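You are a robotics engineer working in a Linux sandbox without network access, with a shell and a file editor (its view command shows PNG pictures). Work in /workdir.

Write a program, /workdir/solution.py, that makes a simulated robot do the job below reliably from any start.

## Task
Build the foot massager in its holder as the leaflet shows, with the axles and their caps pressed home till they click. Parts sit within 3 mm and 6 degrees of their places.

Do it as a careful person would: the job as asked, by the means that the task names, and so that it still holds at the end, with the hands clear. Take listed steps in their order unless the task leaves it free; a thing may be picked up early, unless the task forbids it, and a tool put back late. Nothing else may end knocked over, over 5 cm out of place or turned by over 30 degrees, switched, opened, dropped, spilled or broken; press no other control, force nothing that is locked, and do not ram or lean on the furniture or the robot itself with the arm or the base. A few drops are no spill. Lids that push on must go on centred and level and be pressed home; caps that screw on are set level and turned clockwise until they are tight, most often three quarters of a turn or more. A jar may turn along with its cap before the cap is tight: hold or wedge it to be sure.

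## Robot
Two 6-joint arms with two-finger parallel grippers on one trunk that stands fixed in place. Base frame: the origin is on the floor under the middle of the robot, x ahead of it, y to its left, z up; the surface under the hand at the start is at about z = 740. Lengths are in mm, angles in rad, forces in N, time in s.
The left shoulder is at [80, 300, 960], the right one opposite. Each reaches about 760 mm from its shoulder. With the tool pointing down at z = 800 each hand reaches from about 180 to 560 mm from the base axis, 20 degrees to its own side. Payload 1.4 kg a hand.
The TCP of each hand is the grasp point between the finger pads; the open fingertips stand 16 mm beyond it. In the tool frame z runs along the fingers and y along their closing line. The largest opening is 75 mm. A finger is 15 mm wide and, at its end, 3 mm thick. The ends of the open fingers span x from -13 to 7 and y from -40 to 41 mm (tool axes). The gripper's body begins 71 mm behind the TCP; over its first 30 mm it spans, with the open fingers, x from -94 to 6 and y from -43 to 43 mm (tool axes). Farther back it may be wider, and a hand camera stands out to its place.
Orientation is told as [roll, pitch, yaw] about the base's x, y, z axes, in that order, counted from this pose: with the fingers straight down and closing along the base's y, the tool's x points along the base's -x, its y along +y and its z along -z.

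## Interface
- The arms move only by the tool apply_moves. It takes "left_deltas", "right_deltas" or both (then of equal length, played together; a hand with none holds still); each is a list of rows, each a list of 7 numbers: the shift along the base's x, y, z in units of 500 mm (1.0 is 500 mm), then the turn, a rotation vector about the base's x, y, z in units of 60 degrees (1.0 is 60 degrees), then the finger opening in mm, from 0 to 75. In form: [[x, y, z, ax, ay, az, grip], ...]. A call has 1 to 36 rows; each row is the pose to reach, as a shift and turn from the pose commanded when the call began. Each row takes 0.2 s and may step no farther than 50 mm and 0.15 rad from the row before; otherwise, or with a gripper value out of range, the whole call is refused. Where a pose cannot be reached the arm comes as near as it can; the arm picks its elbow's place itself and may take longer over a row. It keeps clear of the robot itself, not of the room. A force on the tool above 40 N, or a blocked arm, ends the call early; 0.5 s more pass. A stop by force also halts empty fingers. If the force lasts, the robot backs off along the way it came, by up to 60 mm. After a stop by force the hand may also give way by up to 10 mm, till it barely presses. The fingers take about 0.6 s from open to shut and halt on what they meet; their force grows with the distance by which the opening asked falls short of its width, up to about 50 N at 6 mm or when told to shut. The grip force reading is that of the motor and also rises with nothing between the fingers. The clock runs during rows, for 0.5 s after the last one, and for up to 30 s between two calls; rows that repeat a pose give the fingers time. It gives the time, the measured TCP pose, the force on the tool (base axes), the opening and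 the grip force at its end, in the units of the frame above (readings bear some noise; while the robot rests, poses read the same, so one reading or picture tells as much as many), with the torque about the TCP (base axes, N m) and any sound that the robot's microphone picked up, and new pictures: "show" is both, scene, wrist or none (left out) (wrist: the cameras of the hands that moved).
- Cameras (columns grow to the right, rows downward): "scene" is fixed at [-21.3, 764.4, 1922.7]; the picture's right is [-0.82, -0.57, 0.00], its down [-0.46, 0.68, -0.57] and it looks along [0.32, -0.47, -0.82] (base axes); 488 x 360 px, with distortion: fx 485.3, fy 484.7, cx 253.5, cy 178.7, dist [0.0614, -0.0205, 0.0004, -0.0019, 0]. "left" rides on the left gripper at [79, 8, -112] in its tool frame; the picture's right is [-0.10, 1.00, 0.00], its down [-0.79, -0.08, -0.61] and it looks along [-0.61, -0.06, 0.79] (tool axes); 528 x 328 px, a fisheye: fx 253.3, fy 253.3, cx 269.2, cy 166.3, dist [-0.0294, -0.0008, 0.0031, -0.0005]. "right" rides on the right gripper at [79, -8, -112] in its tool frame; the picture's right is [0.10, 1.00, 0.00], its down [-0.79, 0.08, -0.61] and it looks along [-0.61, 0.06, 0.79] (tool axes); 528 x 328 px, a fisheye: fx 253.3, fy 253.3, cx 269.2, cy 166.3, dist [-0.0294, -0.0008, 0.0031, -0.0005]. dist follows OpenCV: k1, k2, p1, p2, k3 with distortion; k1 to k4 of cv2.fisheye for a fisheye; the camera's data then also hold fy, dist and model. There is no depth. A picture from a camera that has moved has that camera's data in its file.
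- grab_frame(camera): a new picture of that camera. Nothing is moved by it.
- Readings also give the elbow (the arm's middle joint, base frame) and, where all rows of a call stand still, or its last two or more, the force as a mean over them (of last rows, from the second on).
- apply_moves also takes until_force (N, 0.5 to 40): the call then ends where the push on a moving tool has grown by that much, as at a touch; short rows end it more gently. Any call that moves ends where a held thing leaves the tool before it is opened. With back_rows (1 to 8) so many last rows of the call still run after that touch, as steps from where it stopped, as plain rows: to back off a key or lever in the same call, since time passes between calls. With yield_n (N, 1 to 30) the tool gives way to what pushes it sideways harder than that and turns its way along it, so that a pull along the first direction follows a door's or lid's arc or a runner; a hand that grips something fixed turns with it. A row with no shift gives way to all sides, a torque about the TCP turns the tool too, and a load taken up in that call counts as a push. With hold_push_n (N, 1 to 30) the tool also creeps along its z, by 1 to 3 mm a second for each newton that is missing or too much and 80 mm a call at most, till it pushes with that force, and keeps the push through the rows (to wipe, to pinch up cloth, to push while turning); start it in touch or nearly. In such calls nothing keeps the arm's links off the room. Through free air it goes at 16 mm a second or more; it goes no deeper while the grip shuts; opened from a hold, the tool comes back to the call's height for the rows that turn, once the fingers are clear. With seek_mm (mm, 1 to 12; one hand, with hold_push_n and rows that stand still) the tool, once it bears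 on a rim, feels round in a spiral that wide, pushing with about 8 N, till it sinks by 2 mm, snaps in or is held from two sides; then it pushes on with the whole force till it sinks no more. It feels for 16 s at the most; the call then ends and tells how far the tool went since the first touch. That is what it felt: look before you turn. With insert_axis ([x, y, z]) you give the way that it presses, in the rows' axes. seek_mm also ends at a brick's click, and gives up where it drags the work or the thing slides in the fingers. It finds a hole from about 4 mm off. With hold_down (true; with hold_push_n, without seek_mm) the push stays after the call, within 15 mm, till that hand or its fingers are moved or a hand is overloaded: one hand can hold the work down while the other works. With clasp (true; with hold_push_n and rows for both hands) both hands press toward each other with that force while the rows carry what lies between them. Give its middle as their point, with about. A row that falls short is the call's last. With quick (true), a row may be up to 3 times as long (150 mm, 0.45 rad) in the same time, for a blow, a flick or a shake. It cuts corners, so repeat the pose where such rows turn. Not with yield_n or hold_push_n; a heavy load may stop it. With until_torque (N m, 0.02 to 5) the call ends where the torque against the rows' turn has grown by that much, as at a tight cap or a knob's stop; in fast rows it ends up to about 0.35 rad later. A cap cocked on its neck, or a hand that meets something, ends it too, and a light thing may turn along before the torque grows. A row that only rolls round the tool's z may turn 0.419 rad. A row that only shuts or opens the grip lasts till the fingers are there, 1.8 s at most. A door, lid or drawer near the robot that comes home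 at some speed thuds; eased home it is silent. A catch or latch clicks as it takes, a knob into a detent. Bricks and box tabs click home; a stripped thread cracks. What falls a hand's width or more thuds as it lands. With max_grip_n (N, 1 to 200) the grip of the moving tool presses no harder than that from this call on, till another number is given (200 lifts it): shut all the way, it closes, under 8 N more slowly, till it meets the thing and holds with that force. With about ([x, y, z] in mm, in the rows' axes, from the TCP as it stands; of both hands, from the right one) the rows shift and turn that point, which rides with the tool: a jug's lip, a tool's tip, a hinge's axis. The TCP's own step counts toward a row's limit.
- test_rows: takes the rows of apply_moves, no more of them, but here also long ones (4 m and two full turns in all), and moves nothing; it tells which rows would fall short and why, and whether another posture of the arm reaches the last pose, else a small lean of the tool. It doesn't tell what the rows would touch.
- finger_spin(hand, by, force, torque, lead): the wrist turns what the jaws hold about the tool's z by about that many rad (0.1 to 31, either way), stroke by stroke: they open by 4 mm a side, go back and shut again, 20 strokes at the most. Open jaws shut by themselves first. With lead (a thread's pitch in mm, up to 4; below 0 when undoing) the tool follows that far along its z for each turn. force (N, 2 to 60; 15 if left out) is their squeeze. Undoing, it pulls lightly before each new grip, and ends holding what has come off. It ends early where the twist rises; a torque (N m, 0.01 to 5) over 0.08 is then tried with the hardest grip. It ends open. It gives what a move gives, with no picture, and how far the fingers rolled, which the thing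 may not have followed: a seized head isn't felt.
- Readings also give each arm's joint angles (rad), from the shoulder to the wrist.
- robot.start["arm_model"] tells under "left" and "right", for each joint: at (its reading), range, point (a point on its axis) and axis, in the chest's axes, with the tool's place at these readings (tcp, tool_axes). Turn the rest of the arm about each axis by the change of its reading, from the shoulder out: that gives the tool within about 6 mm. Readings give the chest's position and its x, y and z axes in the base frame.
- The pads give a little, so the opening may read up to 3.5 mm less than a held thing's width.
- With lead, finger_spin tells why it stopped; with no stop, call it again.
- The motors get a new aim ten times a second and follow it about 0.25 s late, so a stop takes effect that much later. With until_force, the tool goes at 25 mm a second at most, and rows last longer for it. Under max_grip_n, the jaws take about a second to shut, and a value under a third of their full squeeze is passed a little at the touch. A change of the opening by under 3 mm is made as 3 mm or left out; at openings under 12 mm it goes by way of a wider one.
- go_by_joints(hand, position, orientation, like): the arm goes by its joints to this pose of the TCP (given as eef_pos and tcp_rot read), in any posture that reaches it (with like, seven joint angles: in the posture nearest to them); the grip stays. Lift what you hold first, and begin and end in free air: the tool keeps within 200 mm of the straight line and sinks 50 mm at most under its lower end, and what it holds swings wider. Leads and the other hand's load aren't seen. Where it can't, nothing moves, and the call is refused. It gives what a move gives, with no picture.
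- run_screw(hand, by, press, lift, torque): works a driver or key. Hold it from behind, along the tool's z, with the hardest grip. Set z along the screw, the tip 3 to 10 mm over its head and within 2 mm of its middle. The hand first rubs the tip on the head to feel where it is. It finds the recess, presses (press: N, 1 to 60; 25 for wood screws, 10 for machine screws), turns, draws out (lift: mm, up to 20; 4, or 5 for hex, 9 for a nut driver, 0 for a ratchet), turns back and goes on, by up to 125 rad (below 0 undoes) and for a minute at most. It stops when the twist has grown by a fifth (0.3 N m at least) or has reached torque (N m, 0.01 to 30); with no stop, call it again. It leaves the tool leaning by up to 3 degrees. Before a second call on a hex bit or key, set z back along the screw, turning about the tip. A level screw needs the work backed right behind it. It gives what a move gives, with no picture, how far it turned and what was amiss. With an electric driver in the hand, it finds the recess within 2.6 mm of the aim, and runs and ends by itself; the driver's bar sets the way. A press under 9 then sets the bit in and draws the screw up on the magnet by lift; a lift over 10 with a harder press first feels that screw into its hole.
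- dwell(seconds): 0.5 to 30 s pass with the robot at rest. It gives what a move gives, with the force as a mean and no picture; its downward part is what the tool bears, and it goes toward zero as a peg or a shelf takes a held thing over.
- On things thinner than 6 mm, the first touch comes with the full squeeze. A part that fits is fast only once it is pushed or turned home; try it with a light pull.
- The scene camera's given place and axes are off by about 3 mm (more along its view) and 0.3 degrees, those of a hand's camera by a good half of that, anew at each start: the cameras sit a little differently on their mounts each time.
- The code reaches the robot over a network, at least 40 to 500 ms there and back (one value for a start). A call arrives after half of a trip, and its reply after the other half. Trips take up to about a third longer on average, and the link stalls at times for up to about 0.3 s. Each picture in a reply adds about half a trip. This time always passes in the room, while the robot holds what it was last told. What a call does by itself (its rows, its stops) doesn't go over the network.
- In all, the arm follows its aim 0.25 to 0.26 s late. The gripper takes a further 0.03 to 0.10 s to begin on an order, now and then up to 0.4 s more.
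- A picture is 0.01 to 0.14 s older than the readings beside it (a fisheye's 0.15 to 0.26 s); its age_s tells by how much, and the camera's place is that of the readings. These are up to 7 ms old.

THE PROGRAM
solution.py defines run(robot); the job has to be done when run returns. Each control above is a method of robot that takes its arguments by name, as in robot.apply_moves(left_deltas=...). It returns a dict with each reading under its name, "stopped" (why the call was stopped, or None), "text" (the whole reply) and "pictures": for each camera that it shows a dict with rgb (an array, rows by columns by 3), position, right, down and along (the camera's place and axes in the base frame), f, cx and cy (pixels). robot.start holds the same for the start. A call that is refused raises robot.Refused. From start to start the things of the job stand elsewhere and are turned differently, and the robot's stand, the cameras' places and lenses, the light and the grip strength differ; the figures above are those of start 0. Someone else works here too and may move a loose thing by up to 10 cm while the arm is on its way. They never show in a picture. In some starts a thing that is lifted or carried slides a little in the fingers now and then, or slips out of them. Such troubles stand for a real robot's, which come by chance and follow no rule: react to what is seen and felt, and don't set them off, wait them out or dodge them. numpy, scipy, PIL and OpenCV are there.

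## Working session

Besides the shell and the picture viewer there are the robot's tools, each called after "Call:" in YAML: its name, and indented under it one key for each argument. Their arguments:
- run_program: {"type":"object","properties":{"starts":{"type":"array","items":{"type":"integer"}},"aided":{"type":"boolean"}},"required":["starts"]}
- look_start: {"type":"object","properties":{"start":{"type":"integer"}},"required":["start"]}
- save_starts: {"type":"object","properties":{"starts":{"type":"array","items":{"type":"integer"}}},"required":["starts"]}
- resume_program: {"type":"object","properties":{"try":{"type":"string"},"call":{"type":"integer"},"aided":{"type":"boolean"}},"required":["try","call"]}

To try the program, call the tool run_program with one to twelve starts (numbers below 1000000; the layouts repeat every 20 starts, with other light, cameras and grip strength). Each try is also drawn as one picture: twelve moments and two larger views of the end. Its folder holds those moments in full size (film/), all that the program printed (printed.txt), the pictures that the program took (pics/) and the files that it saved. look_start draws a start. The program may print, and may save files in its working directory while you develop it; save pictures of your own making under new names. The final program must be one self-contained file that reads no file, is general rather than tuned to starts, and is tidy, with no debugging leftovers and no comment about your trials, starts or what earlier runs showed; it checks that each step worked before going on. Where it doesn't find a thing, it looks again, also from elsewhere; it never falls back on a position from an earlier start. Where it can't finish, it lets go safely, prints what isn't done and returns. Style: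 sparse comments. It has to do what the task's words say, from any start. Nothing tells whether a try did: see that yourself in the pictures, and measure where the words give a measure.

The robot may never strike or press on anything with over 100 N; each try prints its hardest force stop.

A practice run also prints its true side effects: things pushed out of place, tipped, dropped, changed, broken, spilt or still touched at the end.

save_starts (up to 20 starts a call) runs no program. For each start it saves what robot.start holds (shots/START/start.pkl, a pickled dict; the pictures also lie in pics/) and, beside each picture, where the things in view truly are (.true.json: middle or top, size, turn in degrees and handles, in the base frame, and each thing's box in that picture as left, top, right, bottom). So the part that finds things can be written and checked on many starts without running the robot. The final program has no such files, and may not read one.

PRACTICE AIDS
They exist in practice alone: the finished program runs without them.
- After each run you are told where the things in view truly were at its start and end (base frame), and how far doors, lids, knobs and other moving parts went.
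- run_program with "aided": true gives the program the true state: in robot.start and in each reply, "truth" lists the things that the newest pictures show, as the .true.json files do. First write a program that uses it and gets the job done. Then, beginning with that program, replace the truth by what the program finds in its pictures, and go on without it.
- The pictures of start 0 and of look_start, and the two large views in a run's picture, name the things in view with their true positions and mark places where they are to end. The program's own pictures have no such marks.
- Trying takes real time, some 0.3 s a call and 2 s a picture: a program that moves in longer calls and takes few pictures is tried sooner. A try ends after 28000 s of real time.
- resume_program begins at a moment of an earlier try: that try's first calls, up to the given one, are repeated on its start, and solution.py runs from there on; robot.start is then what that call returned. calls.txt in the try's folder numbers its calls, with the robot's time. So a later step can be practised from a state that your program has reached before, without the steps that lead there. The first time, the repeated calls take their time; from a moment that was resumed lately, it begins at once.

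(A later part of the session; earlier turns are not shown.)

```bash
cd /workdir && cat src/40* src/80*
```

```text
JOINT_LOW = np.array([-2.583, -1.536, 0.40, -1.536, 0.035, -2.059])
JOINT_HIGH = np.array([3.019, 2.059, 3.054, 1.536, 3.107, 2.059])
JOINT_STIFFNESS = np.array([80.0, 80.0, 80.0, 10.0, 10.0, 10.0])
UPPER_ARM, FOREARM, WRIST, HAND = 264.0, np.array([245.0, 0, 60]), 74.0, np.array([44.0, 0, 166.3])

# What the motors do not tell: joint zeros, tool place and turn, base place and tilt, sag, and play.
FAULT_MEAN = np.r_[np.zeros(17), 0, 0, 0.010, 0.015, -0.003, -0.001, -0.001, -0.0035, -0.0035, -0.0035]
FAULT_SPREAD = np.r_[np.full(6, 0.035), np.full(3, 3.0), np.full(3, 0.015), np.full(3, 6.0), 0.015, 0.02,
                     0.002, 0.004, 0.015, 0.015, np.full(6, 0.002)]


class Linkage:
    """The kinematics of one arm, for any number of postures at once."""

    def __init__(self, sign):
        self.sign = sign
        self.base = np.array([60.0, -300.0 * sign, 960.0])
        self.faults = FAULT_MEAN.copy()

    def chain(self, q):
        """The tool pose that the motors read, a point on each joint's axis, and the axes."""
        q, s = np.moveaxis(q, -1, 0), self.sign
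        waist = turn(2, s * q[0])
        upper = waist @ turn(1, q[1])
        fore = upper @ turn(1, q[2] - np.pi / 2)
        wrist = fore @ turn(1, q[3] - np.pi / 2)
        hand = wrist @ turn(0, -s * (q[4] - np.pi / 2))
        rot = hand @ turn(2, -s * q[5]) @ DOWN
        links = [0 * waist[..., 0], 20 * waist[..., 0], UPPER_ARM * upper[..., 2], fore @ FOREARM,
                 -WRIST * wrist[..., 2], 0 * waist[..., 0]]
        points = self.base + np.cumsum(np.stack(links, -2), -2)
        axes = [s * waist[..., 2]] + [waist[..., 1]] * 3 + [-s * wrist[..., 0], -s * hand[..., 2]]
        return pose(points[..., 5, :] + rot @ HAND, rot), points, np.stack(axes, -2)

    def forward(self, q):
        return self.chain(q)[0]

    def jacobian(self, q):
        frame, points, axes = self.chain(q)
        return np.vstack([np.cross(axes, frame[:3, 3] - points).T, axes.T])

    def pushing(self, q, force):
        """What to ask of the soft joints so that the tool, held up at q, bears straight down with this force."""
        frame, points, axes = self.chain(q)
        return q - force * np.cross(axes, frame[..., None, :3, 3] - points)[..., 2] / 1000 / JOINT_STIFFNESS

    def backward(self, frame):
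        rot = frame[..., :3, :3]
        w = frame[..., :3, 3] - rot @ HAND - self.base
        waist = np.arctan2(w[..., 1], w[..., 0])
        m = turn(2, -waist) @ rot @ DOWN
        pitch = np.arctan2(m[..., 0, 2], m[..., 2, 2])
        out, high = norm(w[..., :2]) - 20 + WRIST * np.sin(pitch), w[..., 2] + WRIST * np.cos(pitch)
        fore = norm(FOREARM)
        bend = np.arccos(np.clip((out ** 2 + high ** 2 - UPPER_ARM ** 2 - fore ** 2) / (2 * UPPER_ARM * fore), -1, 1))
        shoulder = np.arctan2(out, high) - np.arctan2(fore * np.sin(bend), UPPER_ARM + fore * np.cos(bend))
        elbow = bend + np.arctan2(FOREARM[2], FOREARM[0])
        return np.stack([self.sign * waist, shoulder, elbow, pitch + np.pi - shoulder - elbow,
                         np.pi / 2 + self.sign * np.arcsin(np.clip(m[..., 1, 2], -1, 1)),
                         -self.sign * np.arctan2(m[..., 1, 0], m[..., 1, 1])], -1)

    def weight(self, q):
        """The torque of the arm's own weight about each joint."""
        frame, points, axes = self.chain(q)
        masses = ((1.3, points[..., 1:3, :].mean(-2), 2), (1.0, points[..., 2:4, :].mean(-2), 3),
                  (0.45, points[..., 3, :], 3), (0.4, points[..., 4, :], 4),
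                  (0.75, points[..., 4, :] + 70 * frame[..., :3, 2], 6))
        return sum((np.cross(at[..., None, :] - points, -9.81e-3 * mass * UP) * axes).sum(-1) * (np.arange(6) < joints)
                   for mass, at, joints in masses)

    def truly(self, q, play=0.0, faults=None):
        """Where the tool truly is at these readings; play tells the way that each joint last went."""
        f = self.faults if faults is None else faults
        sag = np.zeros(f.shape[:-1] + (6,))
        sag[..., 1:5] = f[..., 17:21]
        frame = self.forward(q + f[..., :6] + sag * self.weight(q) + f[..., 21:] * play)
        footing = pose(self.base + f[..., 12:15], turn(0, f[..., 15]) @ turn(1, f[..., 16])) @ pose(-self.base)
        return footing @ frame @ pose(f[..., 6:9], spin(f[..., 9:12]))

    def posture(self, frame, play=0.0):
        """The readings at which the tool truly has this pose."""
        q = aim = self.backward(frame)
        for _ in range(4):
            q = q + aim - self.backward(self.truly(q, play))
        return q

    @staticmethod
    def leeway(q):
        return np.minimum(q - JOINT_LOW, JOINT_HIGH - q).min(-1)


# The leaflet's steps: what goes on the three axles, and how high above the base board.
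STEPS = [((AXLE,) * 3, -AXLE_DEPTH), ((RIBBED, KNOBBED, RIBBED), 0), ((KNOBBED, RIBBED, KNOBBED), 42), ((RAIL,), 84),
         ((KNOBBED, RIBBED, KNOBBED), 98), ((RIBBED, KNOBBED, RIBBED), 140), ((END,), 182), ((CAP,) * 3, 201)]
OPENING = {"axle": 34, "roller": 58, "board": 70, "cap": 42}
PUSH = {AXLE: 42, CAP: 30}
HOVER, THREAD = 30.0, 30.0
TOWER = (75, 25, 8, 0, 242)
DETOUR, AWKWARD = 2.5, 3.0


class Seat:
    """The place of one part in the massager."""

    def __init__(self, kind, slot, height):
        self.kind, self.slot, self.height, self.part, self.done = kind, slot, height, None, False
        self.local = pose([slot * PITCH, 0, BASE_TOP + height])
        self.entry = AXLE_DEPTH if kind is AXLE else AXLE_LENGTH - AXLE_DEPTH - height

    def __str__(self):
        return f"the {self.kind.name} at {self.height:.0f} mm over hole {self.slot + 2}"


def pinch(along, bottom, tilt):
    """A hold with the very fingertips, which stay above this height in the part's frame."""
    height = bottom + 5 * (abs(np.cos(np.radians(tilt))) + abs(np.sin(np.radians(tilt))))
    return pose([along, 0, height], tool(0, tilt)) @ pose([-2, 0, -11])


@functools.lru_cache(None)
def grips(kind):
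    """Ways to hold a part, as tool poses in its frame, and what speaks against each."""
    tilts = [-30, -20, -10, 0, *range(10, 56, 5)]
    if kind is AXLE:
        found = [(pose([0, 0, height], tool(0, tilt)) @ pose([3, 0, -3]), 0)
                 for tilt, height in grid((60, 66, 72), (78, 90, 105))]
    elif kind.family == "roller":
        found = [(pose([0, 0, 27], tool(0, tilt)) @ pose([3, 0, -4]), tilt < 10) for tilt in tilts]
        found += [(pinch(0, 25, tilt), 1.5) for tilt in (-20, 0, 20, 30, 40, 45, 50, 55, 60)]
    else:
        found = [(pinch(along, 2, tilt), (tilt < 0) + 0.3 * (along < -50))
                 for tilt, along in grid(tilts, (0,) if kind is CAP else (-60, -23, 0, 23))]
    return tuple(map(np.array, zip(*found)))


# Far from the robot a board can only be fitted with the fingers nearly level, a hold that the table does not allow.
LEVEL_HOLDS = np.array([pinch(-40, 1, tilt) for tilt in (70, 77, 84)])


def turns(kind):
    """The turns about its own axis that leave a part as it is."""
    return standing(0, 0, np.radians(np.arange(0, 360, 180 if kind.family == "board" else 12)), 0)


def approach(kind, frames):
    """Where the hand waits before it takes a part and after it has let go."""
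    if kind is AXLE:
        return shifted(frames, -45 * unit(frames[..., :3, 2] * [1, 1, 0]) + 10 * UP)
    return shifted(frames, {"roller": 55, "board": 45, "cap": 36}[kind.family] * UP)


def cheapest(cost, frames):
    best = np.arange(len(cost)), cost.argmin(1)
    return cost[best], frames[best]


class Planner:
    """Rates the ways to take a part and to set it down; an infinite cost marks what cannot be done."""

    def __init__(self, rig):
        self.rig, self.whim = rig, 0.0

    def strain(self, arm, frames, opening, least, **options):
        """The cost of having the hand at each of these poses."""
        flat = frames.reshape(-1, 4, 4)
        cost = np.full(len(flat), np.inf)
        near = np.flatnonzero(arm.leeway(arm.backward(flat)) > -0.1) if len(flat) else []
        if len(near):
            q = arm.posture(flat[near])
            leeway = arm.leeway(q)
            good = (leeway > 0.05) & (norm(gap(arm.truly(q), flat[near]) * SELF_SPAN) < 1)
            if good.any():
                room = self.rig.clearance(arm, q[good], opening, alone=True, **options) - least
                tight = 3 * np.exp(-np.maximum(room, -6) / 4) + 6 * np.exp(-leeway[good] / 0.11)
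                cost[near[good]] = np.where(room > -6, tight, np.inf)
        return (cost + self.whim * self.rig.draw.random(len(cost))).reshape(frames.shape[:-2])

    @staticmethod
    def weakness(arm, kind, frames, cost):
        """The cost with what it adds that the hand cannot press hard at a pose."""
        good = np.isfinite(cost)
        if kind in PUSH and good.any():
            lack = np.maximum(PUSH[kind] - arm.might(arm.posture(frames[good])), 0)
            cost[good] += lack * (0.25 if kind is AXLE else 0.6)
        return cost

    def around(self, arm, kind, frame, holds, skip=(), built=False):
        """The cost and the tool pose of each way to take or leave a part at this frame, now or once all is built."""
        frames = frame @ turns(kind)[None] @ holds[:, None]
        cost, extra = np.zeros(frames.shape[:2]), [(self.rig.work.frame, TOWER)] * built
        for way in (frames, approach(kind, frames), shifted(frames, (30 if kind is CAP else 50) * UP)):
            good = np.isfinite(cost)
            here = self.strain(arm, way[good], OPENING[kind.family], 3, skip=skip, extra=extra)
            cost[good] = np.maximum(cost[good], here)
        return cost, frames

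    def at_table(self, arm, kind, frame, holds, **options):
        return cheapest(*self.around(arm, kind, frame, holds, **options))

    def at_seat(self, arm, seat, holds):
        """For each hold, the least cost of fitting a part, and the tool pose with the part at its seat."""
        kind = seat.kind
        frames = self.rig.work.frame @ seat.local @ turns(kind)[None] @ holds[:, None]
        cost = np.zeros(frames.shape[:2])
        for rise, least in ((seat.entry + HOVER, 6), (seat.entry, 4), (max(seat.entry - THREAD - 6, 0), 2)):
            good = np.isfinite(cost)
            here = self.strain(arm, shifted(frames[good], rise * UP), 2 * kind.block[1] + 12, least)
            cost[good] = np.maximum(cost[good], here)
        return cheapest(self.weakness(arm, kind, frames, cost), frames)

    def passing(self, arm, seat, holds):
        """For each hold, the cost of fitting a part after handing it to the other arm."""
        by_its_end = (np.abs(holds[:, 0, 3]) > 55) & (-np.sign(holds[:, 0, 3]) * holds[:, 0, 2] > 0.2)
        if seat.kind.family != "board":
            return np.full(len(holds), np.inf)
        return np.where(by_its_end, self.at_seat(self.rig.other(arm), seat, LEVEL_HOLDS)[0].min() + DETOUR, np.inf)

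    def onward(self, seat):
        """For each arm and each of the grips, the cost of fitting a part without setting it down."""
        holds, against = grips(seat.kind)
        return {arm: np.minimum(self.at_seat(arm, seat, holds)[0], self.passing(arm, seat, holds)) + against
                for arm in self.rig.arms}

    def spots(self, kind):
        """Free places on the table, the roomiest first."""
        things = [thing for thing in self.rig.map.things if thing.parent not in self.rig.arms]
        places = grid(np.arange(245, 561, 15), np.arange(-435, 436, 15), (TABLE + 10,))
        room = np.min([block_distance(carry(inverse(thing.frame), places), thing.kind.block) for thing in things], 0)
        balls, found = kind_balls(kind), []
        while room.max() > kind.block[1] + 16 and len(found) < (60 if kind.family == "board" else 20):
            place = places[room.argmax()]
            room[norm(places - place) < 65] = 0
            for yaw in np.radians(np.arange(0, 180, 30)) if kind.family == "board" else (0.0,):
                frame = standing(*place[:2], yaw)
                if all((block_distance(carry(inverse(thing.frame) @ frame, balls[:, :3]), thing.kind.block)
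                        - balls[:, 3]).min() > 14 for thing in things):
                    found.append(frame)
        return found

    def relays(self, seat):
        """Places to leave a part for a second grip: the cost of each grip there, and of fitting it from there."""
        kind, onward = seat.kind, self.onward(seat)
        for spot in self.spots(kind) if kind is not AXLE else ():
            there = {arm: self.at_table(arm, kind, spot, grips(kind)[0], built=True)[0] for arm in onward}
            yield spot, there, min((there[arm] + onward[arm]).min() for arm in onward) + DETOUR

    def fetch(self, parts, seat, now=True):
        """The best arm, part and tool pose to take it, to be fitted now or else only set aside."""
        kind, arms = seat.kind, self.rig.arms
        holds, against = grips(kind)
        starts = [(arm, part, *self.at_table(arm, kind, part.frame, holds, skip=[part])) for arm in arms for part in parts]

        def ways(onward):
            return [((cost + onward[arm]).min(), arm, part, frames[(cost + onward[arm]).argmin()])
                    for arm, part, cost, frames in starts]

        options = ways(self.onward(seat)) if now else []
        if parts and min([option[0] for option in options], default=np.inf) > AWKWARD:
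            for _, there, rest in self.relays(seat):
                options += ways({arm: there[arm] + against + rest for arm in arms})
        return self.choose(options, f"no {kind.name} is within reach")

    def deliver(self, arm, seat, now=True):
        """What to do with the load: fit it, pass it to the other hand or leave it on the table; and the tool pose."""
        hold = inverse(arm.load.local)[None]
        cost, frames = self.at_seat(arm, seat, hold)
        options = [(cost[0], "fit", frames[0]), (self.passing(arm, seat, hold)[0], "pass", None)] * now
        if min([option[0] for option in options], default=np.inf) > AWKWARD:
            for spot, _, rest in self.relays(seat):
                cost, frames = self.at_table(arm, seat.kind, spot, hold)
                options.append((cost[0] + rest, "leave", frames[0]))
        return self.choose(options, f"the {seat.kind.name} can be neither fitted nor set down as it is held")

    def meeting(self, giver, seat):
        """The tool poses of the giver and the taker at which a board changes hands."""
        taker, kind, old = self.rig.other(giver), seat.kind, inverse(giver.load.local)
        new = turns(kind)[int(old[0, 3] < 0)] @ LEVEL_HOLDS[self.at_seat(taker, seat, LEVEL_HOLDS)[0].argmin()]
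        places = self.rig.draw.uniform([250, -250, 880, 0, -0.6], [450, 250, 1080, 2 * np.pi, 0.6], (6000, 5))
        frames = pose(places[:, :3], turn(2, places[:, 3]) @ turn(1, places[:, 4]))
        frames = frames[((frames @ new)[:, 1, 3] - (frames @ old)[:, 1, 3]) * giver.sign > 80]
        cost = sum(self.strain(arm, way, 70, 25, load=arm.load_balls()) for arm, hold in ((giver, old), (taker, new))
                   for way in (frames @ hold, approach(kind, frames @ hold)))
        return self.choose(zip(cost, frames @ old, frames @ new), f"the hands cannot meet to pass the {kind.name}")

    def take_over(self, part):
        """The tool pose and the arm that are best for pressing home a part that already stands in its seat."""
        options = []
        for arm in self.rig.arms:
            cost, frames = self.around(arm, part.kind, part.frame, grips(part.kind)[0], skip=[part])
            options += zip(*cheapest(self.weakness(arm, part.kind, frames, cost / 2), frames), itertools.repeat(arm))
        return self.choose(options, f"the {part.kind.name} cannot be gripped for pressing")

    def effort(self, part, gone=(), built=False):
        """The least cost of taking a part, were some things gone or the massager built."""
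        holds, against = grips(part.kind)
        return min((self.at_table(arm, part.kind, part.frame, holds, skip=[part, *gone], built=built)[0] + against).min()
                   for arm in self.rig.arms)

    def stranded(self, part):
        """Whether a part had better be moved before the massager stands in the way."""
        later = self.effort(part, self.rig.map.of("axle"), built=True)
        return later > AWKWARD and later > self.effort(part) + 1

    def obstacle(self, part, others):
        """Another loose part that is in the way of this one, if any."""
        now = self.effort(part)
        near = [other for other in others if other is not part and norm(other.place - part.place) < 220]
        return next((other for other in near if now > AWKWARD + 1 and self.effort(part, [other]) < now - 2), None)

    @staticmethod
    def choose(options, complaint):
        cost, *choice = min(options, key=lambda option: option[0], default=[np.inf])
        if np.isinf(cost):
            raise Trouble(complaint)
        return choice
```

```bash
cd /workdir && cat src/90*
```

```text
ROUGH = np.array([2.5, 2.5, 2.5, 0.04, 0.04, 0.04])
FINE = np.array([0.8, 0.8, 3.0, 0.02, 0.02, 0.04])
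SEATED = np.array([0.7, 0.7, 1.5, 0.01, 0.01, 0.005])
SLIDE = np.array([1.5, 0.2, 1.5, 0.01, 0.04, 0.01])
PLAY = np.array([0.4, 0.4, 0.05, 0.003, 0.003, 0.004])


class Job(Rig):
    def __init__(self, robot):
        super().__init__(robot)
        self.plan = Planner(self)
        self.steps = [[Seat(kind, k - len(kinds) // 2, height) for k, kind in enumerate(kinds)]
                      for kinds, height in STEPS]

    @property
    def clicked(self):
        return "snap" in self.sounds or "click" in self.sounds

    def survey(self):
        for arm in self.arms:
            self.drive(arm, np.linspace(arm.angles, self.perch(arm, np.degrees(arm.angles[0])), 10))
        self.overview(0)
        for arm in self.arms:
            for waist, roll in ((30, 0), (25, 70), (-15, -70), (-30, 0)):
                self.drive(arm, np.linspace(arm.angles, self.perch(arm, waist, roll), 10), 40)
                self.look(arm)
        self.overview(1)
        self.scour(lambda: all(len(self.map.of(family)) >= count for family, count in STOCK.items()))
        if not self.map.of("holder"):
            raise Trouble("the holder is not to be seen")
        self.work.parent = self.map.of("holder")[0]
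        self.map.add(self.work, PLAY)

    def overview(self, which):
        for arm in self.arms:
            self.park(arm, self.asides(arm)[which])
        self.look(self.scene)

    def scour(self, found):
        """Looks over the table, from above and then patch by patch, until found() holds."""
        for which in (0, 1):
            if not found():
                self.overview(which)
        for y, x in grid((-110, 110, -330, 330, -550, 550), (280, 540)):
            if found():
                return
            target, arm = np.array([x, y, TABLE]), self.arms[int(y < 0)]

            def worth(eyes):
                return 3 * unit(eyes - target)[:, 2] - np.abs(norm(eyes - target) - 330) / 100

            self.park(self.other(arm))
            if self.observe(arm, target[None], worth):
                self.look(arm)

    def loose(self, kind=None):
        """The free parts of a kind, or else all that lie on the table."""
        return [part for part in self.map.things if part.parent not in (self.work, *self.arms)
                and (part.kind is kind if kind else part.kind.family in ("roller", "board", "cap"))]

    def make_way(self, arm, postures):
        other = self.other(arm)
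        if not self.apart(other, other.angles, [arm.balls(q, 75) for q in postures]):
            self.park(other)

    def go(self, arm, frame, *later):
        postures = arm.posture(np.array([frame, *later]))
        self.make_way(arm, postures)
        self.travel(arm, postures[0])

    def sight(self, arm, part, kind):
        self.map.loosen(part, [1, 1, 0, 0, 0, 0.02])
        self.look(arm)
        if part not in self.map.things or part.clash > 0.2 or part.kind is not kind:
            raise Trouble(f"the {kind.name} is not where it was")

    def take(self, arm, part, goal):
        kind, local, giver = part.kind, inverse(part.frame) @ goal, self.other(arm)
        arm.grip = OPENING[kind.family]
        if part is giver.load:
            self.drive(arm, self.route(arm, arm.posture(approach(kind, goal))))
        else:
            self.go(arm, approach(kind, goal), goal)
        self.sight(arm, part, kind)
        if np.isinf(self.plan.strain(arm, (part.frame @ local)[None], arm.grip, 0, skip=[part])[0]):
            raise Trouble(f"something is in the way of the {kind.name}")
        self.glide(arm, part.frame @ local)
        self.sight(arm, part, kind)
        self.settle(arm, part.frame @ local, np.zeros(3), ROUGH)
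        self.grip(arm, 0)
        if not arm.holds(kind):
            self.grip(arm, OPENING[kind.family])
            self.glide(arm, approach(kind, arm.frame))
            raise Trouble(f"the {kind.name} is not between the fingers")
        self.map.hand_over(part, arm)
        arm.load = part
        self.map.loosen(part, np.r_[0.7, 2, 0.7, np.array([0.03, 0.02, 0.03]) * (kind is not CAP)])
        if part is giver.load:
            giver.load = None
            self.let_go(giver, kind)
        self.measure(arm)

    def fetch(self, parts, seat, now=True):
        arm, part, goal = self.plan.fetch(parts, seat, now)
        self.take(arm, part, goal)
        self.lift(arm, 52)
        return arm

    def supply(self, seat):
        """Gets a part for the seat into a hand."""
        self.look(self.scene)
        self.scour(lambda: self.loose(seat.kind))
        if len(self.loose(seat.kind)) == 1:
            obstacle = self.plan.obstacle(self.loose(seat.kind)[0], self.loose())
            if obstacle:
                self.set_aside(obstacle)
        return self.fetch(self.loose(seat.kind), seat)

    def seat_for(self, part):
        return [seat for step in self.steps for seat in step if seat.kind is part.kind][-1]

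    def set_aside(self, part):
        self.put_down(self.fetch([part], self.seat_for(part), now=False))

    def put_down(self, arm):
        self.leave(arm, self.plan.deliver(arm, self.seat_for(arm.load), now=False)[1])

    def hand_on(self, arm, seat):
        give, take = self.plan.meeting(arm, seat)
        local = inverse(give @ arm.load.local) @ take
        self.go(arm, give)
        self.ease(arm)
        self.check(arm, [arm])
        self.take(self.other(arm), arm.load, arm.load.frame @ local)

    def lift(self, arm, height):
        lifted = shifted(arm.frame, height * UP)
        for _ in range(3):
            if lifted[2, 3] - arm.frame[2, 3] > 6:
                self.glide(arm, lifted, 10)

    def check(self, arm, eyes):
        """Finds the load anew in the fingers, where it may have slid."""
        part = arm.load
        for scale in (1, 3):
            if not arm.holds(part.kind):
                break
            self.map.loosen(part, scale * SLIDE * np.repeat([1, part.kind is not CAP or scale > 1], 3))
            self.measure(*eyes)
            if part.support > 0.6:
                break
        if not arm.holds(part.kind):
            raise Trouble(f"the {part.kind.name} has slipped out")

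    def release(self, arm, parent, local, spread):
        part, arm.load = arm.load, None
        self.map.put(part, parent, local, spread)
        self.let_go(arm, part.kind)

    def let_go(self, arm, kind):
        self.grip(arm, 2 * kind.block[1] + 16)
        self.glide(arm, approach(kind, arm.frame))

    def leave(self, arm, goal):
        part = arm.load
        spot = goal @ part.local
        self.go(arm, shifted(goal, 45 * UP), goal)
        self.check(arm, [arm])
        self.glide(arm, shifted(spot, 6 * UP) @ inverse(part.local))
        self.settle(arm, shifted(spot, -1 * UP) @ inverse(part.local), np.zeros(3), ROUGH)
        self.release(arm, None, standing(*part.place[:2], heading(part.frame)), [3, 3, 0.15, 0.002, 0.002, 0.05])
        self.look(arm)

    def mouth(self, seat):
        """Where the underside of the part first meets what it fits on or in."""
        frame = self.work.frame @ seat.local @ pose(seat.entry * UP)
        if seat.kind is not AXLE:
            axles = [other.part for other in self.steps[0] if other.slot == seat.slot or seat.kind.family == "board"]
            tops = np.array([carry(axle.frame, AXLE_LENGTH * UP) for axle in axles])
            frame[:3, 3] = tops.mean(0)
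            if len(tops) > 1:
                frame[:3, :3] = turn(2, np.arctan2(*(tops[2] - tops[0])[1::-1]))
        return frame

    def aligned(self, arm, seat, rise):
        """The tool pose that holds the load on the axis of its seat, this far above the mouth."""
        mouth = self.mouth(seat)
        yaw = heading(inverse(mouth) @ arm.load.frame)
        if seat.kind.family == "board":
            yaw = np.pi * round(yaw / np.pi)
        return mouth @ standing(0, 0, yaw, rise) @ inverse(arm.load.local)

    def depth(self, arm, seat):
        return -carry(inverse(self.mouth(seat)), arm.load.place)[2]

    def watch(self, arm, target, postures):
        """Brings the other camera to where it sees the target from the side."""
        other = self.other(arm)
        sight = unit((target - (arm.truly(postures[0]) @ arm.camera)[:3, 3]) * [1, 1, 0])

        def worth(eyes):
            way = unit(target - eyes)
            return -np.abs(norm(target - eyes) - 190) / 100 - 2 * np.abs(way @ sight) - 2 * np.abs(way[:, 2] + 0.4)

        if self.observe(other, target + grid((0,), (0,), (-30, 40)), worth, [arm.balls(q, 50) for q in postures]):
            return [arm, other]
        self.make_way(arm, postures)
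        return [arm]

    def swing(self, arm, seat, rise):
        """The posture from which the shoulder alone, which keeps to its arc, lowers the load into the mouth."""
        q = arm.posture(self.aligned(arm, seat, 0))
        rate = (lever(arm.load.place - arm.frame[:3, 3]) @ arm.jacobian(q))[:, 1]
        return q + np.eye(6)[1] * rise / rate[2], rate

    def dip(self, arm, seat, rate, depth):
        aim = arm.q.copy()
        aim[1] += arm.drag(arm.q)[1] + (self.depth(arm, seat) - depth) / rate[2]
        self.send(arm, arm.spaced(np.array([arm.aim, aim]), 4))

    def line_up(self, arm, seat, eyes, scatter):
        """Holds the load just over the mouth; tells how the shoulder moves it from there."""
        self.map.loosen(self.work, PLAY)
        self.check(arm, eyes)
        self.drive(arm, np.linspace(arm.angles, self.swing(arm, seat, 11)[0], 8)[1:], 8)
        self.ease(arm)
        aside = np.r_[self.draw.normal(size=2), 0] * scatter
        for _ in range(4):
            self.measure(*eyes)
            q, rate = self.swing(arm, seat, 7)
            if self.settle(arm, shifted(arm.truly(q), aside), arm.load.local[:3, 3], FINE, rate) < 3:
                break
        return rate

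    def thread(self, arm, seat, eyes, rate):
        """Rollers and boards slide home by themselves once they are well on the axles."""
        self.dip(arm, seat, rate, 15)
        if self.depth(arm, seat) > 7:
            seat.part, seat.done = arm.load, True
            with contextlib.suppress(Trouble):
                self.glide(arm, self.aligned(arm, seat, -min(THREAD, seat.entry)), 5)

    def plant(self, arm, seat, eyes, rate):
        """An axle that has gone in but has not clicked stays in: pulling it would lift the base board."""
        self.dip(arm, seat, rate, 7)
        seat.done = self.press(arm, seat)
        if seat.done or self.depth(arm, seat) > 6:
            seat.part = arm.load

    def cap(self, arm, seat, eyes, rate):
        """A cap is let go on the axle's tip, where it rights itself, before it is pressed."""
        self.dip(arm, seat, rate, 5.5)
        self.measure(*eyes)
        if self.depth(arm, seat) > 3.5:
            self.grip(arm, 32)
            self.grip(arm, 0)
            if arm.holds(CAP) and self.press(arm, seat):
                seat.part, seat.done = arm.load, True

    def press(self, arm, seat):
        """Pushes the load straight down, harder and harder, till it clicks."""
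        start, most = arm.q.copy(), min(arm.might(arm.q[None])[0], PUSH[seat.kind])
        with contextlib.suppress(Trouble):
            for force in np.linspace(8, most, int((most - 8) / 3.5) + 2):
                self.send(arm, arm.spaced(np.array([arm.aim, arm.pushing(start, force)]), 10), rest=2)
                if self.clicked or arm.force[2] > 33 or force > 16 and self.depth(arm, seat) < 7:
                    break
        with contextlib.suppress(Trouble):
            self.send(arm, arm.spaced(np.array([arm.aim, (arm.q + start) / 2]), 15))
        return self.clicked

    def fit(self, arm, seat, goal):
        postures = arm.posture(shifted(goal, (seat.entry + np.array([HOVER, -min(THREAD, seat.entry)]))[:, None] * UP))
        postures = np.vstack([postures, arm.pushing(postures[1], PUSH.get(seat.kind, 0) * np.array([[0.5], [1]]))])
        self.make_way(arm, postures[:1])
        self.travel(arm, postures[0])
        eyes = self.watch(arm, self.mouth(seat)[:3, 3], postures)
        enter = {AXLE: self.plant, CAP: self.cap}.get(seat.kind, self.thread)
        for attempt in range(6):
            self.sounds = ""
            enter(arm, seat, eyes, self.line_up(arm, seat, eyes, min(attempt, 3) * 0.4))
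            if seat.part:
                return self.release(arm, self.work, seat.local, SEATED)
            self.glide(arm, self.aligned(arm, seat, 12), 8)
        raise Trouble(f"{seat} does not go on")

    def press_again(self, seat):
        goal, arm = self.plan.take_over(seat.part)
        self.make_way(arm, arm.pushing(arm.posture(goal), PUSH[seat.kind] * np.array([[0.5], [1]])))
        self.sounds = ""
        self.map.loosen(seat.part, [0, 0, 3, 0, 0, 0])
        self.take(arm, seat.part, goal)
        seat.done = self.press(arm, seat)
        self.release(arm, self.work, seat.local, SEATED)

    def recover(self):
        for arm in self.arms:
            if arm.load and not arm.holds(arm.load.kind):
                self.map.remove(arm.load)
                arm.load = None
            with contextlib.suppress(Trouble):
                if not arm.load and arm.grip == 0:
                    self.grip(arm, min(arm.width + 16, 75))
                if arm.frame[2, 3] < TABLE + 290:
                    self.lift(arm, 40)

    def advance(self, seat):
        """Takes the next step toward filling the seat."""
        if seat.part:
            return self.press_again(seat)
        arm = next((arm for arm in self.arms if arm.load), None) or self.supply(seat)
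        if arm.load.kind is not seat.kind:
            return self.put_down(arm)
        action, goal = self.plan.deliver(arm, seat)
        if action == "fit":
            self.fit(arm, seat, goal)
        elif action == "pass":
            self.hand_on(arm, seat)
        else:
            self.leave(arm, goal)

    def attempt(self, step, *arguments):
        try:
            step(*arguments)
            return True
        except Trouble as trouble:
            print(f"Trying again: {trouble}.")
            self.recover()
            return False

    def mount(self, seat):
        failures = 0
        for _ in range(14):
            self.plan.whim = 0.7 * max(failures - 1, 0)
            failures += not self.attempt(self.advance, seat)
            if seat.done:
                return
        raise Trouble(f"{seat} could not be fitted")

    def clear_up(self):
        """Moves the parts that the massager would cut off."""
        for _ in range(6):
            arm = next((arm for arm in self.arms if arm.load), None)
            part = arm or next(filter(self.plan.stranded, self.loose()), None)
            if not part:
                return
            self.attempt(self.put_down if arm else self.set_aside, part)

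    def inspect(self, step):
        """Looks at the parts of a step from the front."""
        middle = carry(self.work.frame, (BASE_TOP + max(step[0].height, 0) + step[0].kind.height / 2) * UP)
        front = self.work.frame[:3, 1] * -np.sign(self.work.frame[0, 1])
        targets = middle + grid((0,), (-65, 65), (-20, 30))

        def worth(eyes):
            way = unit(eyes - middle)
            return -np.abs(norm(eyes - middle) - 220) / 100 + 3 * way @ front - 2 * np.abs(way[:, 2] - 0.3)

        arm = self.arms[int(middle[1] < 0)]
        self.park(self.other(arm))
        if self.observe(arm, targets, worth):
            self.measure(arm)

    def build(self):
        if not self.work.parent:
            self.survey()
            self.clear_up()
        for step in self.steps:
            if not all(seat.done for seat in step):
                for seat in step[::-1]:
                    self.mount(seat)
                self.inspect(step)
        for arm in self.arms:
            self.park(arm)
```

```bash
cd /workdir && cat dev.py exp4.py build.py off.py dry.py
```

```text
# ---- development aids (never part of the final program)
import pickle, time
np.set_printoptions(precision=2, suppress=True, linewidth=200)
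_out = open('log.txt', 'w', buffering=1)
def log(*a): print(*a, file=_out)
def overlay(M, view, k=2):
    M.stage(view)
    im = cv2.resize(np.clip(view.rgb[..., ::-1], 0, 255).astype(np.uint8), None, fx=k, fy=k, interpolation=cv2.INTER_CUBIC)
    for t in view.things:
        c = (0, 255, 0) if t.kind in (RIBBED, END) else (255, 255, 0) if t.kind in (KNOBBED, RAIL) else (255, 0, 255)
        if t.clash > .15: c = (0, 0, 255)
        for h in t.hulls() + [carry(t.frame, h) for h in t.kind.holes]:
            p = view.project(outline(h, view.eye, 0.005)[0])
            for a in np.rint(((p + .5) * k - .5) * 8).astype(np.int32)[::2]: cv2.circle(im, tuple(map(int, a)), 4, c, -1, cv2.LINE_AA, 3)
    return im
class Spy:
    def __init__(s, robot):
        s.r, s.start, s.Refused, s.n, s.last = robot, robot.start, robot.Refused, 0, robot.start
    def __getattr__(s, name):
        def call(**kw):
            o = getattr(s.r, name)(**kw); s.n += 1
            if name != 'grab_frame': s.last = o
            if 'truth' in o: s.truth = o['truth']
            extra = [l for l in o['text'].split('\n') if l and not l.startswith(('left_', 'right_', 'clock', 'chest', 'left joints', 'right joints', 'stops so'))] if name != 'grab_frame' else []
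            extra += [k for k in o if not k.startswith(('left', 'right', 'clock', 'chest', 'text', 'stopped', 'pictures', 'truth', 'heard', 'stops so'))] if name != 'grab_frame' else []
            if extra or o.get('stopped'): log('   #%d' % s.n, extra)
            return o
        return call
_measure = Rig.measure
def measure(self, *mounts):
    t0 = time.process_time()
    before = [m.frame.copy() for m in mounts]
    views = _measure(self, *mounts)
    for v, b in zip(views, before):
        name = getattr(v.mount, 'side', 'scene')
        cv2.imwrite('o%03d_%s.jpg' % (self.robot.n, name), overlay(self.map, v), [cv2.IMWRITE_JPEG_QUALITY, 85])
        g = gap(v.mount.frame, b); load = getattr(v.mount, 'load', None)
        log('  look #%d %s moved %s %.2fdeg sup %s %s %.1fs' % (self.robot.n, name, g[:3].round(1), np.degrees(norm(g[3:])),
              ''.join('%d' % min(9, t.support * 10) for t in v.things), '' if not load else 'load %s %s %.2f' % (load.local[:3, 3].round(1), (load.local[:3, 2] * 57).round(1), load.support), time.process_time() - t0))
    return views
Rig.measure = measure
_look = Rig.look
def look(self, mount):
    old = set(self.map.things)
    views = _look(self, mount)
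    text = ''.join(' +%s%s' % (t.kind.name[:3], t.place[:2].round()) for t in self.map.things if t not in old) + ''.join(' -%s%s' % (t.kind.name[:3], t.place[:2].round()) for t in old if t not in self.map.things)
    if text: log('  MAP #%d' % self.robot.n, text if len(text) < 200 else len(self.map.things))
    return views
Rig.look = look

_settle = Rig.settle
def settle(self, arm, goal, point, slack, *more):
    n = self.robot.n; miss = lambda: (lever(arm.frame[:3, :3] @ point) @ gap(goal, arm.frame)) * [1, 1, 1, 57, 57, 57]
    m0 = miss(); ok = _settle(self, arm, goal, point, slack, *more)
    log('  settle #%d' % self.robot.n, ok, self.robot.n - n, 'calls', m0.round(1), '->', miss().round(1))
    return ok
Rig.settle = settle

_send = Rig.send
TRACE = []
def send(self, arm, aims, *a, **kw):
    q0, a0 = arm.q.copy(), arm.aim.copy()
    try: return _send(self, arm, aims, *a, **kw)
    finally:
        print(self.robot.n, arm.side, len(aims), 'daim', ((arm.aim - a0) * 1000).round(1), 'dq', ((arm.q - q0) * 1000).round(1), 'lag', ((arm.aim - arm.q) * 1000).round(), 'F', arm.force, 'tau', tau(self, arm), 'q', arm.q, file=_moves)
_moves = open('moves.txt', 'w', buffering=1)
Rig.send = send

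def tau(job, arm):
    o = job.robot.last
    return -arm.jacobian(arm.q).T @ np.r_[np.array(o.get(arm.side + '_mean force', o[arm.side + '_force'])) / 1000, o[arm.side + '_moment']]

T0 = time.time()
KINDS = dict(RIBBED=RIBBED, KNOBBED=KNOBBED, END=END, RAIL=RAIL, CAP=CAP, AXLE=AXLE, HOLDER=HOLDER, STAND=STAND, LEAFLET=LEAFLET)
def checkpoint(job):
    log('CHECKPOINT', job.robot.n, 'clock', job.robot.last['clock'], 'wall %.0f cpu %.0f' % (time.time() - T0, time.process_time()))
    def enc(o):
        if isinstance(o, Kind): return ('kind', [k for k, v in KINDS.items() if v is o][0])
        if isinstance(o, Spy): return ('robot',)
        if type(o).__name__ in ('Job', 'Map', 'Arm', 'Thing', 'Seat', 'Planner'):
            if id(o) not in table: table[id(o)] = None; table[id(o)] = (type(o).__name__, {k: enc(v) for k, v in vars(o).items()})
            return ('obj', id(o))
        if isinstance(o, list): return ('list', [enc(v) for v in o])
        return ('raw', o)
    table = {}; root = enc(job)
    pickle.dump((root, table, job.robot.n), open('state%04d.pkl' % job.robot.n, 'wb'))
def restore(path, robot):
    root, table, n = pickle.load(open(path, 'rb') if isinstance(path, str) else path)
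    objs = {k: object.__new__(globals()[c]) for k, (c, _) in table.items()}
    def dec(e): return KINDS[e[1]] if e[0] == 'kind' else robot if e[0] == 'robot' else objs[e[1]] if e[0] == 'obj' else [dec(v) for v in e[1]] if e[0] == 'list' else e[1]
    for k, (c, v) in table.items(): vars(objs[k]).update({a: dec(b) for a, b in v.items()})
    if robot: robot.n = n
    return dec(root)

def wrap(cls, name, after=None, before=None):
    inner = getattr(cls, name)
    def outer(self, *a, **kw):
        if before: before(self, *a)
        out = inner(self, *a, **kw)
        if after: after(self, out, *a)
        return out
    setattr(cls, name, outer)
wrap(Job, 'advance', before=lambda j, seat: checkpoint(j))
wrap(Job, 'set_aside', before=lambda j, part: (checkpoint(j), log('ASIDE', part.kind.name, part.place.round())))
wrap(Job, 'take', lambda j, o, arm, *a: log('  width', arm.width, 'in hand', arm.load.local[:3, 3], arm.load.local[:3, 2], round(arm.load.support, 2)))
wrap(Planner, 'fetch', lambda p, o, parts, seat, *a: log('PLAN #%d' % p.rig.robot.n, seat, o[0].side, o[1].place.round(), o[2][:3, 2]))
wrap(Planner, 'deliver', lambda p, o, arm, *a: o[0] == 'fit' or log('RELAY', o[0], o[0] == 'leave' and (o[1] @ arm.load.local)[:3, 3].round()))
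wrap(Planner, 'meeting', lambda p, o, arm, *a: log('MEET', o[0][:3, 3].round(), o[0][:3, 2], o[1][:3, 3].round(), o[1][:3, 2]))
wrap(Job, 'survey', lambda j, o: log('SURVEY #%d' % j.robot.n, {f: len(j.map.of(f)) for f in [*STOCK, 'leaflet']}, sum(t.kind is RIBBED for t in j.map.things)))
Job.offset = lambda j, arm, seat: carry(inverse(j.mouth(seat)), arm.load.place)
wrap(Job, 'dip', lambda j, o, arm, seat, *a: log('  dipped #%d' % j.robot.n, j.offset(arm, seat).round(1), 'F', arm.force))
wrap(Planner, 'take_over', lambda p, o, part: log('TAKEOVER', o[1].side, o[0][:3, 2]))
wrap(Job, 'press', lambda j, o, arm, seat: log('  pressed #%d' % j.robot.n, o, arm.might(arm.q[None]), j.offset(arm, seat).round(1), lean(arm.load.frame).round(1), 'F', arm.force))
wrap(Job, 'inspect', lambda j, o, step: [log('  seated', (s.part.local[:3, 3] - s.local[:3, 3]).round(1), (s.part.local[:3, 2] * 57).round(1), round(s.part.support, 2), round(s.part.clash, 2)) for s in step])
_print = print
def print(*a, **kw):
    if 'file' not in kw: _print('SAY', *a, file=_out)
    _print(*a, **kw)
PULSES = open('pulses.txt', 'w', buffering=1)
def _pulse(arm, o, step): arm.lastpulse = (arm.q.copy(), arm.aim - arm.q, o[1] - arm.q)
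wrap(Arm, 'pulse', _pulse)
wrap(Arm, 'learn', before=lambda arm, step, went: _print(arm.sign, *np.r_[np.concatenate(arm.lastpulse), step, went, arm.drag(arm.q), arm.weight(arm.q)].round(5), file=PULSES))
SHADE = open('shade.txt', 'w', buffering=1)
def _judge(M, o, view, thing):
    if thing.kind.family in SHADES and not thing.parent and (M.bare(view, thing, 2.5) or 0) < 0.15 and unit(view.eye - thing.place)[2] > 0.6:
        points, outward = outline(thing.hulls()[0], view.eye, 2.0 / view.focal[0])
        top = thing.hulls()[0].mean(0); top[2] = 2 * top[2] - TABLE
        inner, outer = view.project(top + (points - top) * [0.55, 0.55, 0]), view.project(points + 12 * outward)
        clear = (view.pick(view.blue | ~view.valid, inner, 1) == 0) & (view.pick(view.robot, inner) == 0) & (view.pick(view.crowd, inner) == 1)
        cl = view.pick(view.blue, outer) > 0
        if clear.sum() > 5 and cl.sum() > 5:
            own = [np.percentile(view.pick(view.rgb[..., k], inner)[clear], 60) for k in range(3)]
            cloth = [np.percentile(view.pick(view.rgb[..., k], outer)[cl], 70) for k in range(3)]
            _print(id(thing), thing.kind.family, getattr(view.mount, 'side', 'scene'), *thing.place[:2].round(), round(norm(view.eye - thing.place)), *np.round(own + cloth), *np.median(view.rgb[view.blue], 0).round(), file=SHADE)
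wrap(Map, 'judge', _judge)
def run(robot):
    import traceback
    job = Job(Spy(robot))
    try: job.build(); print('DONE')
    except Exception as e:
        log(traceback.format_exc()); print('FAILED', e)
    log('END wall %.0f cpu %.0f' % (time.time() - T0, time.process_time()))
import glob,sys,base64,zlib
def source(upto='99'):
    return '\n\n\n'.join(open(f).read().strip('\n') for f in sorted(glob.glob('/workdir/src/*.py')) if f.split('/')[-1][:2]<=upto)+'\n'
if __name__=='__main__':
    s=source()
    for extra in sys.argv[1:]:
        if extra.endswith('.pkl'): s+='\n\nimport base64,zlib,io\nSTATE=io.BytesIO(zlib.decompress(base64.b64decode(%r)))\n'%base64.b64encode(zlib.compress(open(extra,'rb').read()))
        else: s+='\n\n'+open(extra).read()
    open('/workdir/solution.py','w').write(s)
    compile(s,'solution.py','exec')
    open('/workdir/lib.py','w').write(source())
    print(len(s.split('\n')),'lines')
# offline access to a run: pictures by call number, checkpoints
from dbg import *
import glob,re,os
KINDS = dict(RIBBED=RIBBED, KNOBBED=KNOBBED, END=END, RAIL=RAIL, CAP=CAP, AXLE=AXLE, HOLDER=HOLDER, STAND=STAND, LEAFLET=LEAFLET)
def restore(path, robot=None):
    root, table, n = pickle.load(open(path, 'rb'))
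    objs = {k: object.__new__(getattr(L,c)) for k, (c, _) in table.items()}
    def dec(e): return KINDS[e[1]] if e[0] == 'kind' else robot if e[0] == 'robot' else objs[e[1]] if e[0] == 'obj' else [dec(v) for v in e[1]] if e[0] == 'list' else e[1]
    for k, (c, v) in table.items(): vars(objs[k]).update({a: dec(b) for a, b in v.items()})
    return dec(root)
class Run:
    def __init__(s,run,start):
        s.dir=f'/workdir/runs/{int(run):03d}_start{start}'
        grabs=[int(l.split()[0]) for l in open(s.dir+'/calls.txt') if 'grab_frame' in l]
        pics=sorted([f for f in glob.glob(s.dir+'/pics/*.png') if '/000_' not in f],key=lambda f:int(os.path.basename(f).split('_')[0]))
        s.pics=dict(zip(grabs[-len(pics):],pics)); s.states=sorted(int(f[-8:-4]) for f in glob.glob(s.dir+'/state*.pkl'))
        from an10 import parse
        s.moves=parse(s.dir+'/moves.txt')
    def cam(s,n): return s.pics[n].split('_')[-1][:-4]
    def pic(s,n):
        p=json.load(open(s.pics[n][:-3]+'json')); p['rgb']=cv2.imread(s.pics[n])[...,::-1].copy(); return p
    def job(s,n): return restore(s.dir+'/state%04d.pkl'%max(k for k in s.states if k<=n))
    def pose_arms(s,job,n):
        for arm in job.arms:
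            m=[m for m in s.moves if m[1]==arm.side and m[0]<=n]
            if m:
                arm.aim=m[-1][8]+m[-1][5]/1000; arm.lag=m[-1][5]/1000; arm.reckon(arm.forward(m[-1][8]),m[-1][8])
    def view(s,job,n):
        p=s.pic(n); c=s.cam(n)
        if c=='scene': return View(p,job.scene,np.eye(4))
        arm=job.arms[c=='right']; reading=camera_frame(p)@inverse(arm.camera); q=arm.backward(reading)
        arm.aim=q+getattr(arm,'lag',0); arm.wobble*=0; arm.reckon(reading,q)
        job.map.fade(arm.index[-6:],0); job.map.loosen(arm,np.r_[0*FAULT_SPREAD,WOBBLE])
        return View(p,arm,arm.camera)
from maps import *
import sys,os
def exact(n):
    f='/tmp/layout%d.pkl'%n
    if not os.path.exists(f):
        M=layout(n).map
        keep=[(t.kind.name,t.frame) for t in M.things if t.kind in (HOLDER,STAND,CAP,LEAFLET)]
        T=truth(n)
        ax=[np.array(t['centre']) for t in T if 'axle' in t['name']]
        if not M.of('stand'):
            d=ax[1]-ax[0]; keep.append((STAND.name,standing(*ax[1][:2],np.arctan2(d[1],d[0]))))
        keep+=[(t['name'],standing(*t['centre'][:2],np.radians(t['yaw']))) for t in T if 'axle' not in t['name']]
        pickle.dump(keep,open(f,'wb'))
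    job=Job(Fake(n)); M=job.map
    K={k.name:k for k in (RIBBED,KNOBBED,END,RAIL,CAP,HOLDER,STAND,LEAFLET)}
    for name,frame in pickle.load(open(f,'rb')):
        t=M.add(Thing(K[name],frame),np.ones(6))
        if t.kind is STAND:
            for k in (-1,0,1): M.add(Thing(AXLE,pose([k*STAND_PITCH,0,8]),t),np.ones(6))
    job.work.parent=M.of('holder')[0]; M.add(job.work,PLAY)
    for a in job.arms:
        a.q=job.perch(a,-25); a.nudge(np.zeros(len(a.index)))
    return job
def draw(job,title=''):
    im=np.full((330,660,3),255,np.uint8)
    P=lambda p: np.rint(np.c_[330-p[:,1]/2,400-p[:,0]/2]).astype(np.int32)
    cv2.fillPoly(im,[P(np.array([[0,-440],[160,-440],[160,440],[0,440]]))],(200,200,200))
    for x in range(200,800,100): cv2.line(im,*map(tuple,P(np.array([[x,-700],[x,700]])).tolist()),(230,230,230))
    for y in range(-600,700,100): cv2.line(im,*map(tuple,P(np.array([[150,y],[800,y]])).tolist()),(230,230,230) if y else (180,180,180))
    col={RIBBED:(0,180,220),KNOBBED:(0,60,120),END:(0,180,220),RAIL:(0,60,120),CAP:(0,0,255),HOLDER:(0,160,0),STAND:(200,0,200),LEAFLET:(255,200,200),AXLE:(0,0,0)}
    for t in sorted(job.map.things,key=lambda t:-t.kind.block[0]):
        cv2.fillPoly(im,[cv2.convexHull(P(t.hulls()[0]))],col[t.kind])
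    cv2.putText(im,title,(5,25),0,.8,(0,0,0),2)
    return im
def move(job,parts,seat,now):
    arm,part,goal=job.plan.fetch(parts,seat,now)
    hold=inverse(goal)@part.frame; text=''
    room=job.clearance(arm,arm.posture(goal[None]),OPENING[part.kind.family],skip=[part],alone=True)[0]
    part.parent,part.local,arm.load=arm,hold,part
    try:
        action,end=job.plan.deliver(arm,seat,now)
        text+=arm.side[0]+('<%d>'%room if room<4 else '')
        if action=='pass':
            give,take=job.plan.meeting(arm,seat)
            hold=inverse(take)@give@hold; arm.load=None; arm=job.other(arm)
            part.parent,part.local,arm.load=arm,hold,part
            action,end=job.plan.deliver(arm,seat); text+='>'+arm.side[0]
    except Trouble:
        job.map.remove(part); raise
    finally: arm.load=None
    if action=='fit':
        c=job.plan.at_seat(arm,seat,inverse(hold)[None])[0][0]
        if c>1.5: text+='%d'%c
        if seat.kind in PUSH:
            m=arm.might(arm.posture(end[None]))[0]
            if m<PUSH[seat.kind]-4: text+='(%d)'%m
        part.parent,part.local=job.work,seat.local; seat.part=part
    else: part.parent,part.local=None,end@hold
    return text
def dry(n,shift=(0,0)):
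    t0=time.process_time()
    job=exact(n); M=job.map
    for t in M.things:
        if not t.parent: t.local=shifted(t.local,np.r_[shift,0])
    if min(t.hulls()[0][:,0].min() for t in M.things)<135 or not(365<job.work.place[0]<545 and -260<job.work.place[1]<170): return
    out=[]
    for k in range(6):
        part=next(filter(job.plan.stranded,job.loose()),None)
        if not part: break
        at=part.place[:2].round()
        try: out.append('S%s'%at+move(job,[part],job.seat_for(part),False)+str(part.place[:2].round()))
        except Trouble as e: out.append('S!%s'%at)
    for step in job.steps:
        for seat in step[::-1]:
            text=''
            for k in range(4):
                try:
                    parts=job.loose(seat.kind)
                    if not parts: text+='?'; break
                    if len(parts)==1:
                        o=job.plan.obstacle(parts[0],job.loose())
                        if o: text+='O'+move(job,[o],job.seat_for(o),False)+'.'
                    text+=move(job,parts,seat,True)
                    if seat.part: break
                except Trouble as e:
                    text+='!'+str(e)[:12]+str([p.place[:2].round().tolist() for p in parts]); break
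            out.append(text)
        out.append('|')
    print(n,shift if any(shift) else '',' '.join(out),'%.0fs'%(time.process_time()-t0),flush=True)
if __name__=='__main__':
    for n in map(int,sys.argv[1:]): dry(n)
```

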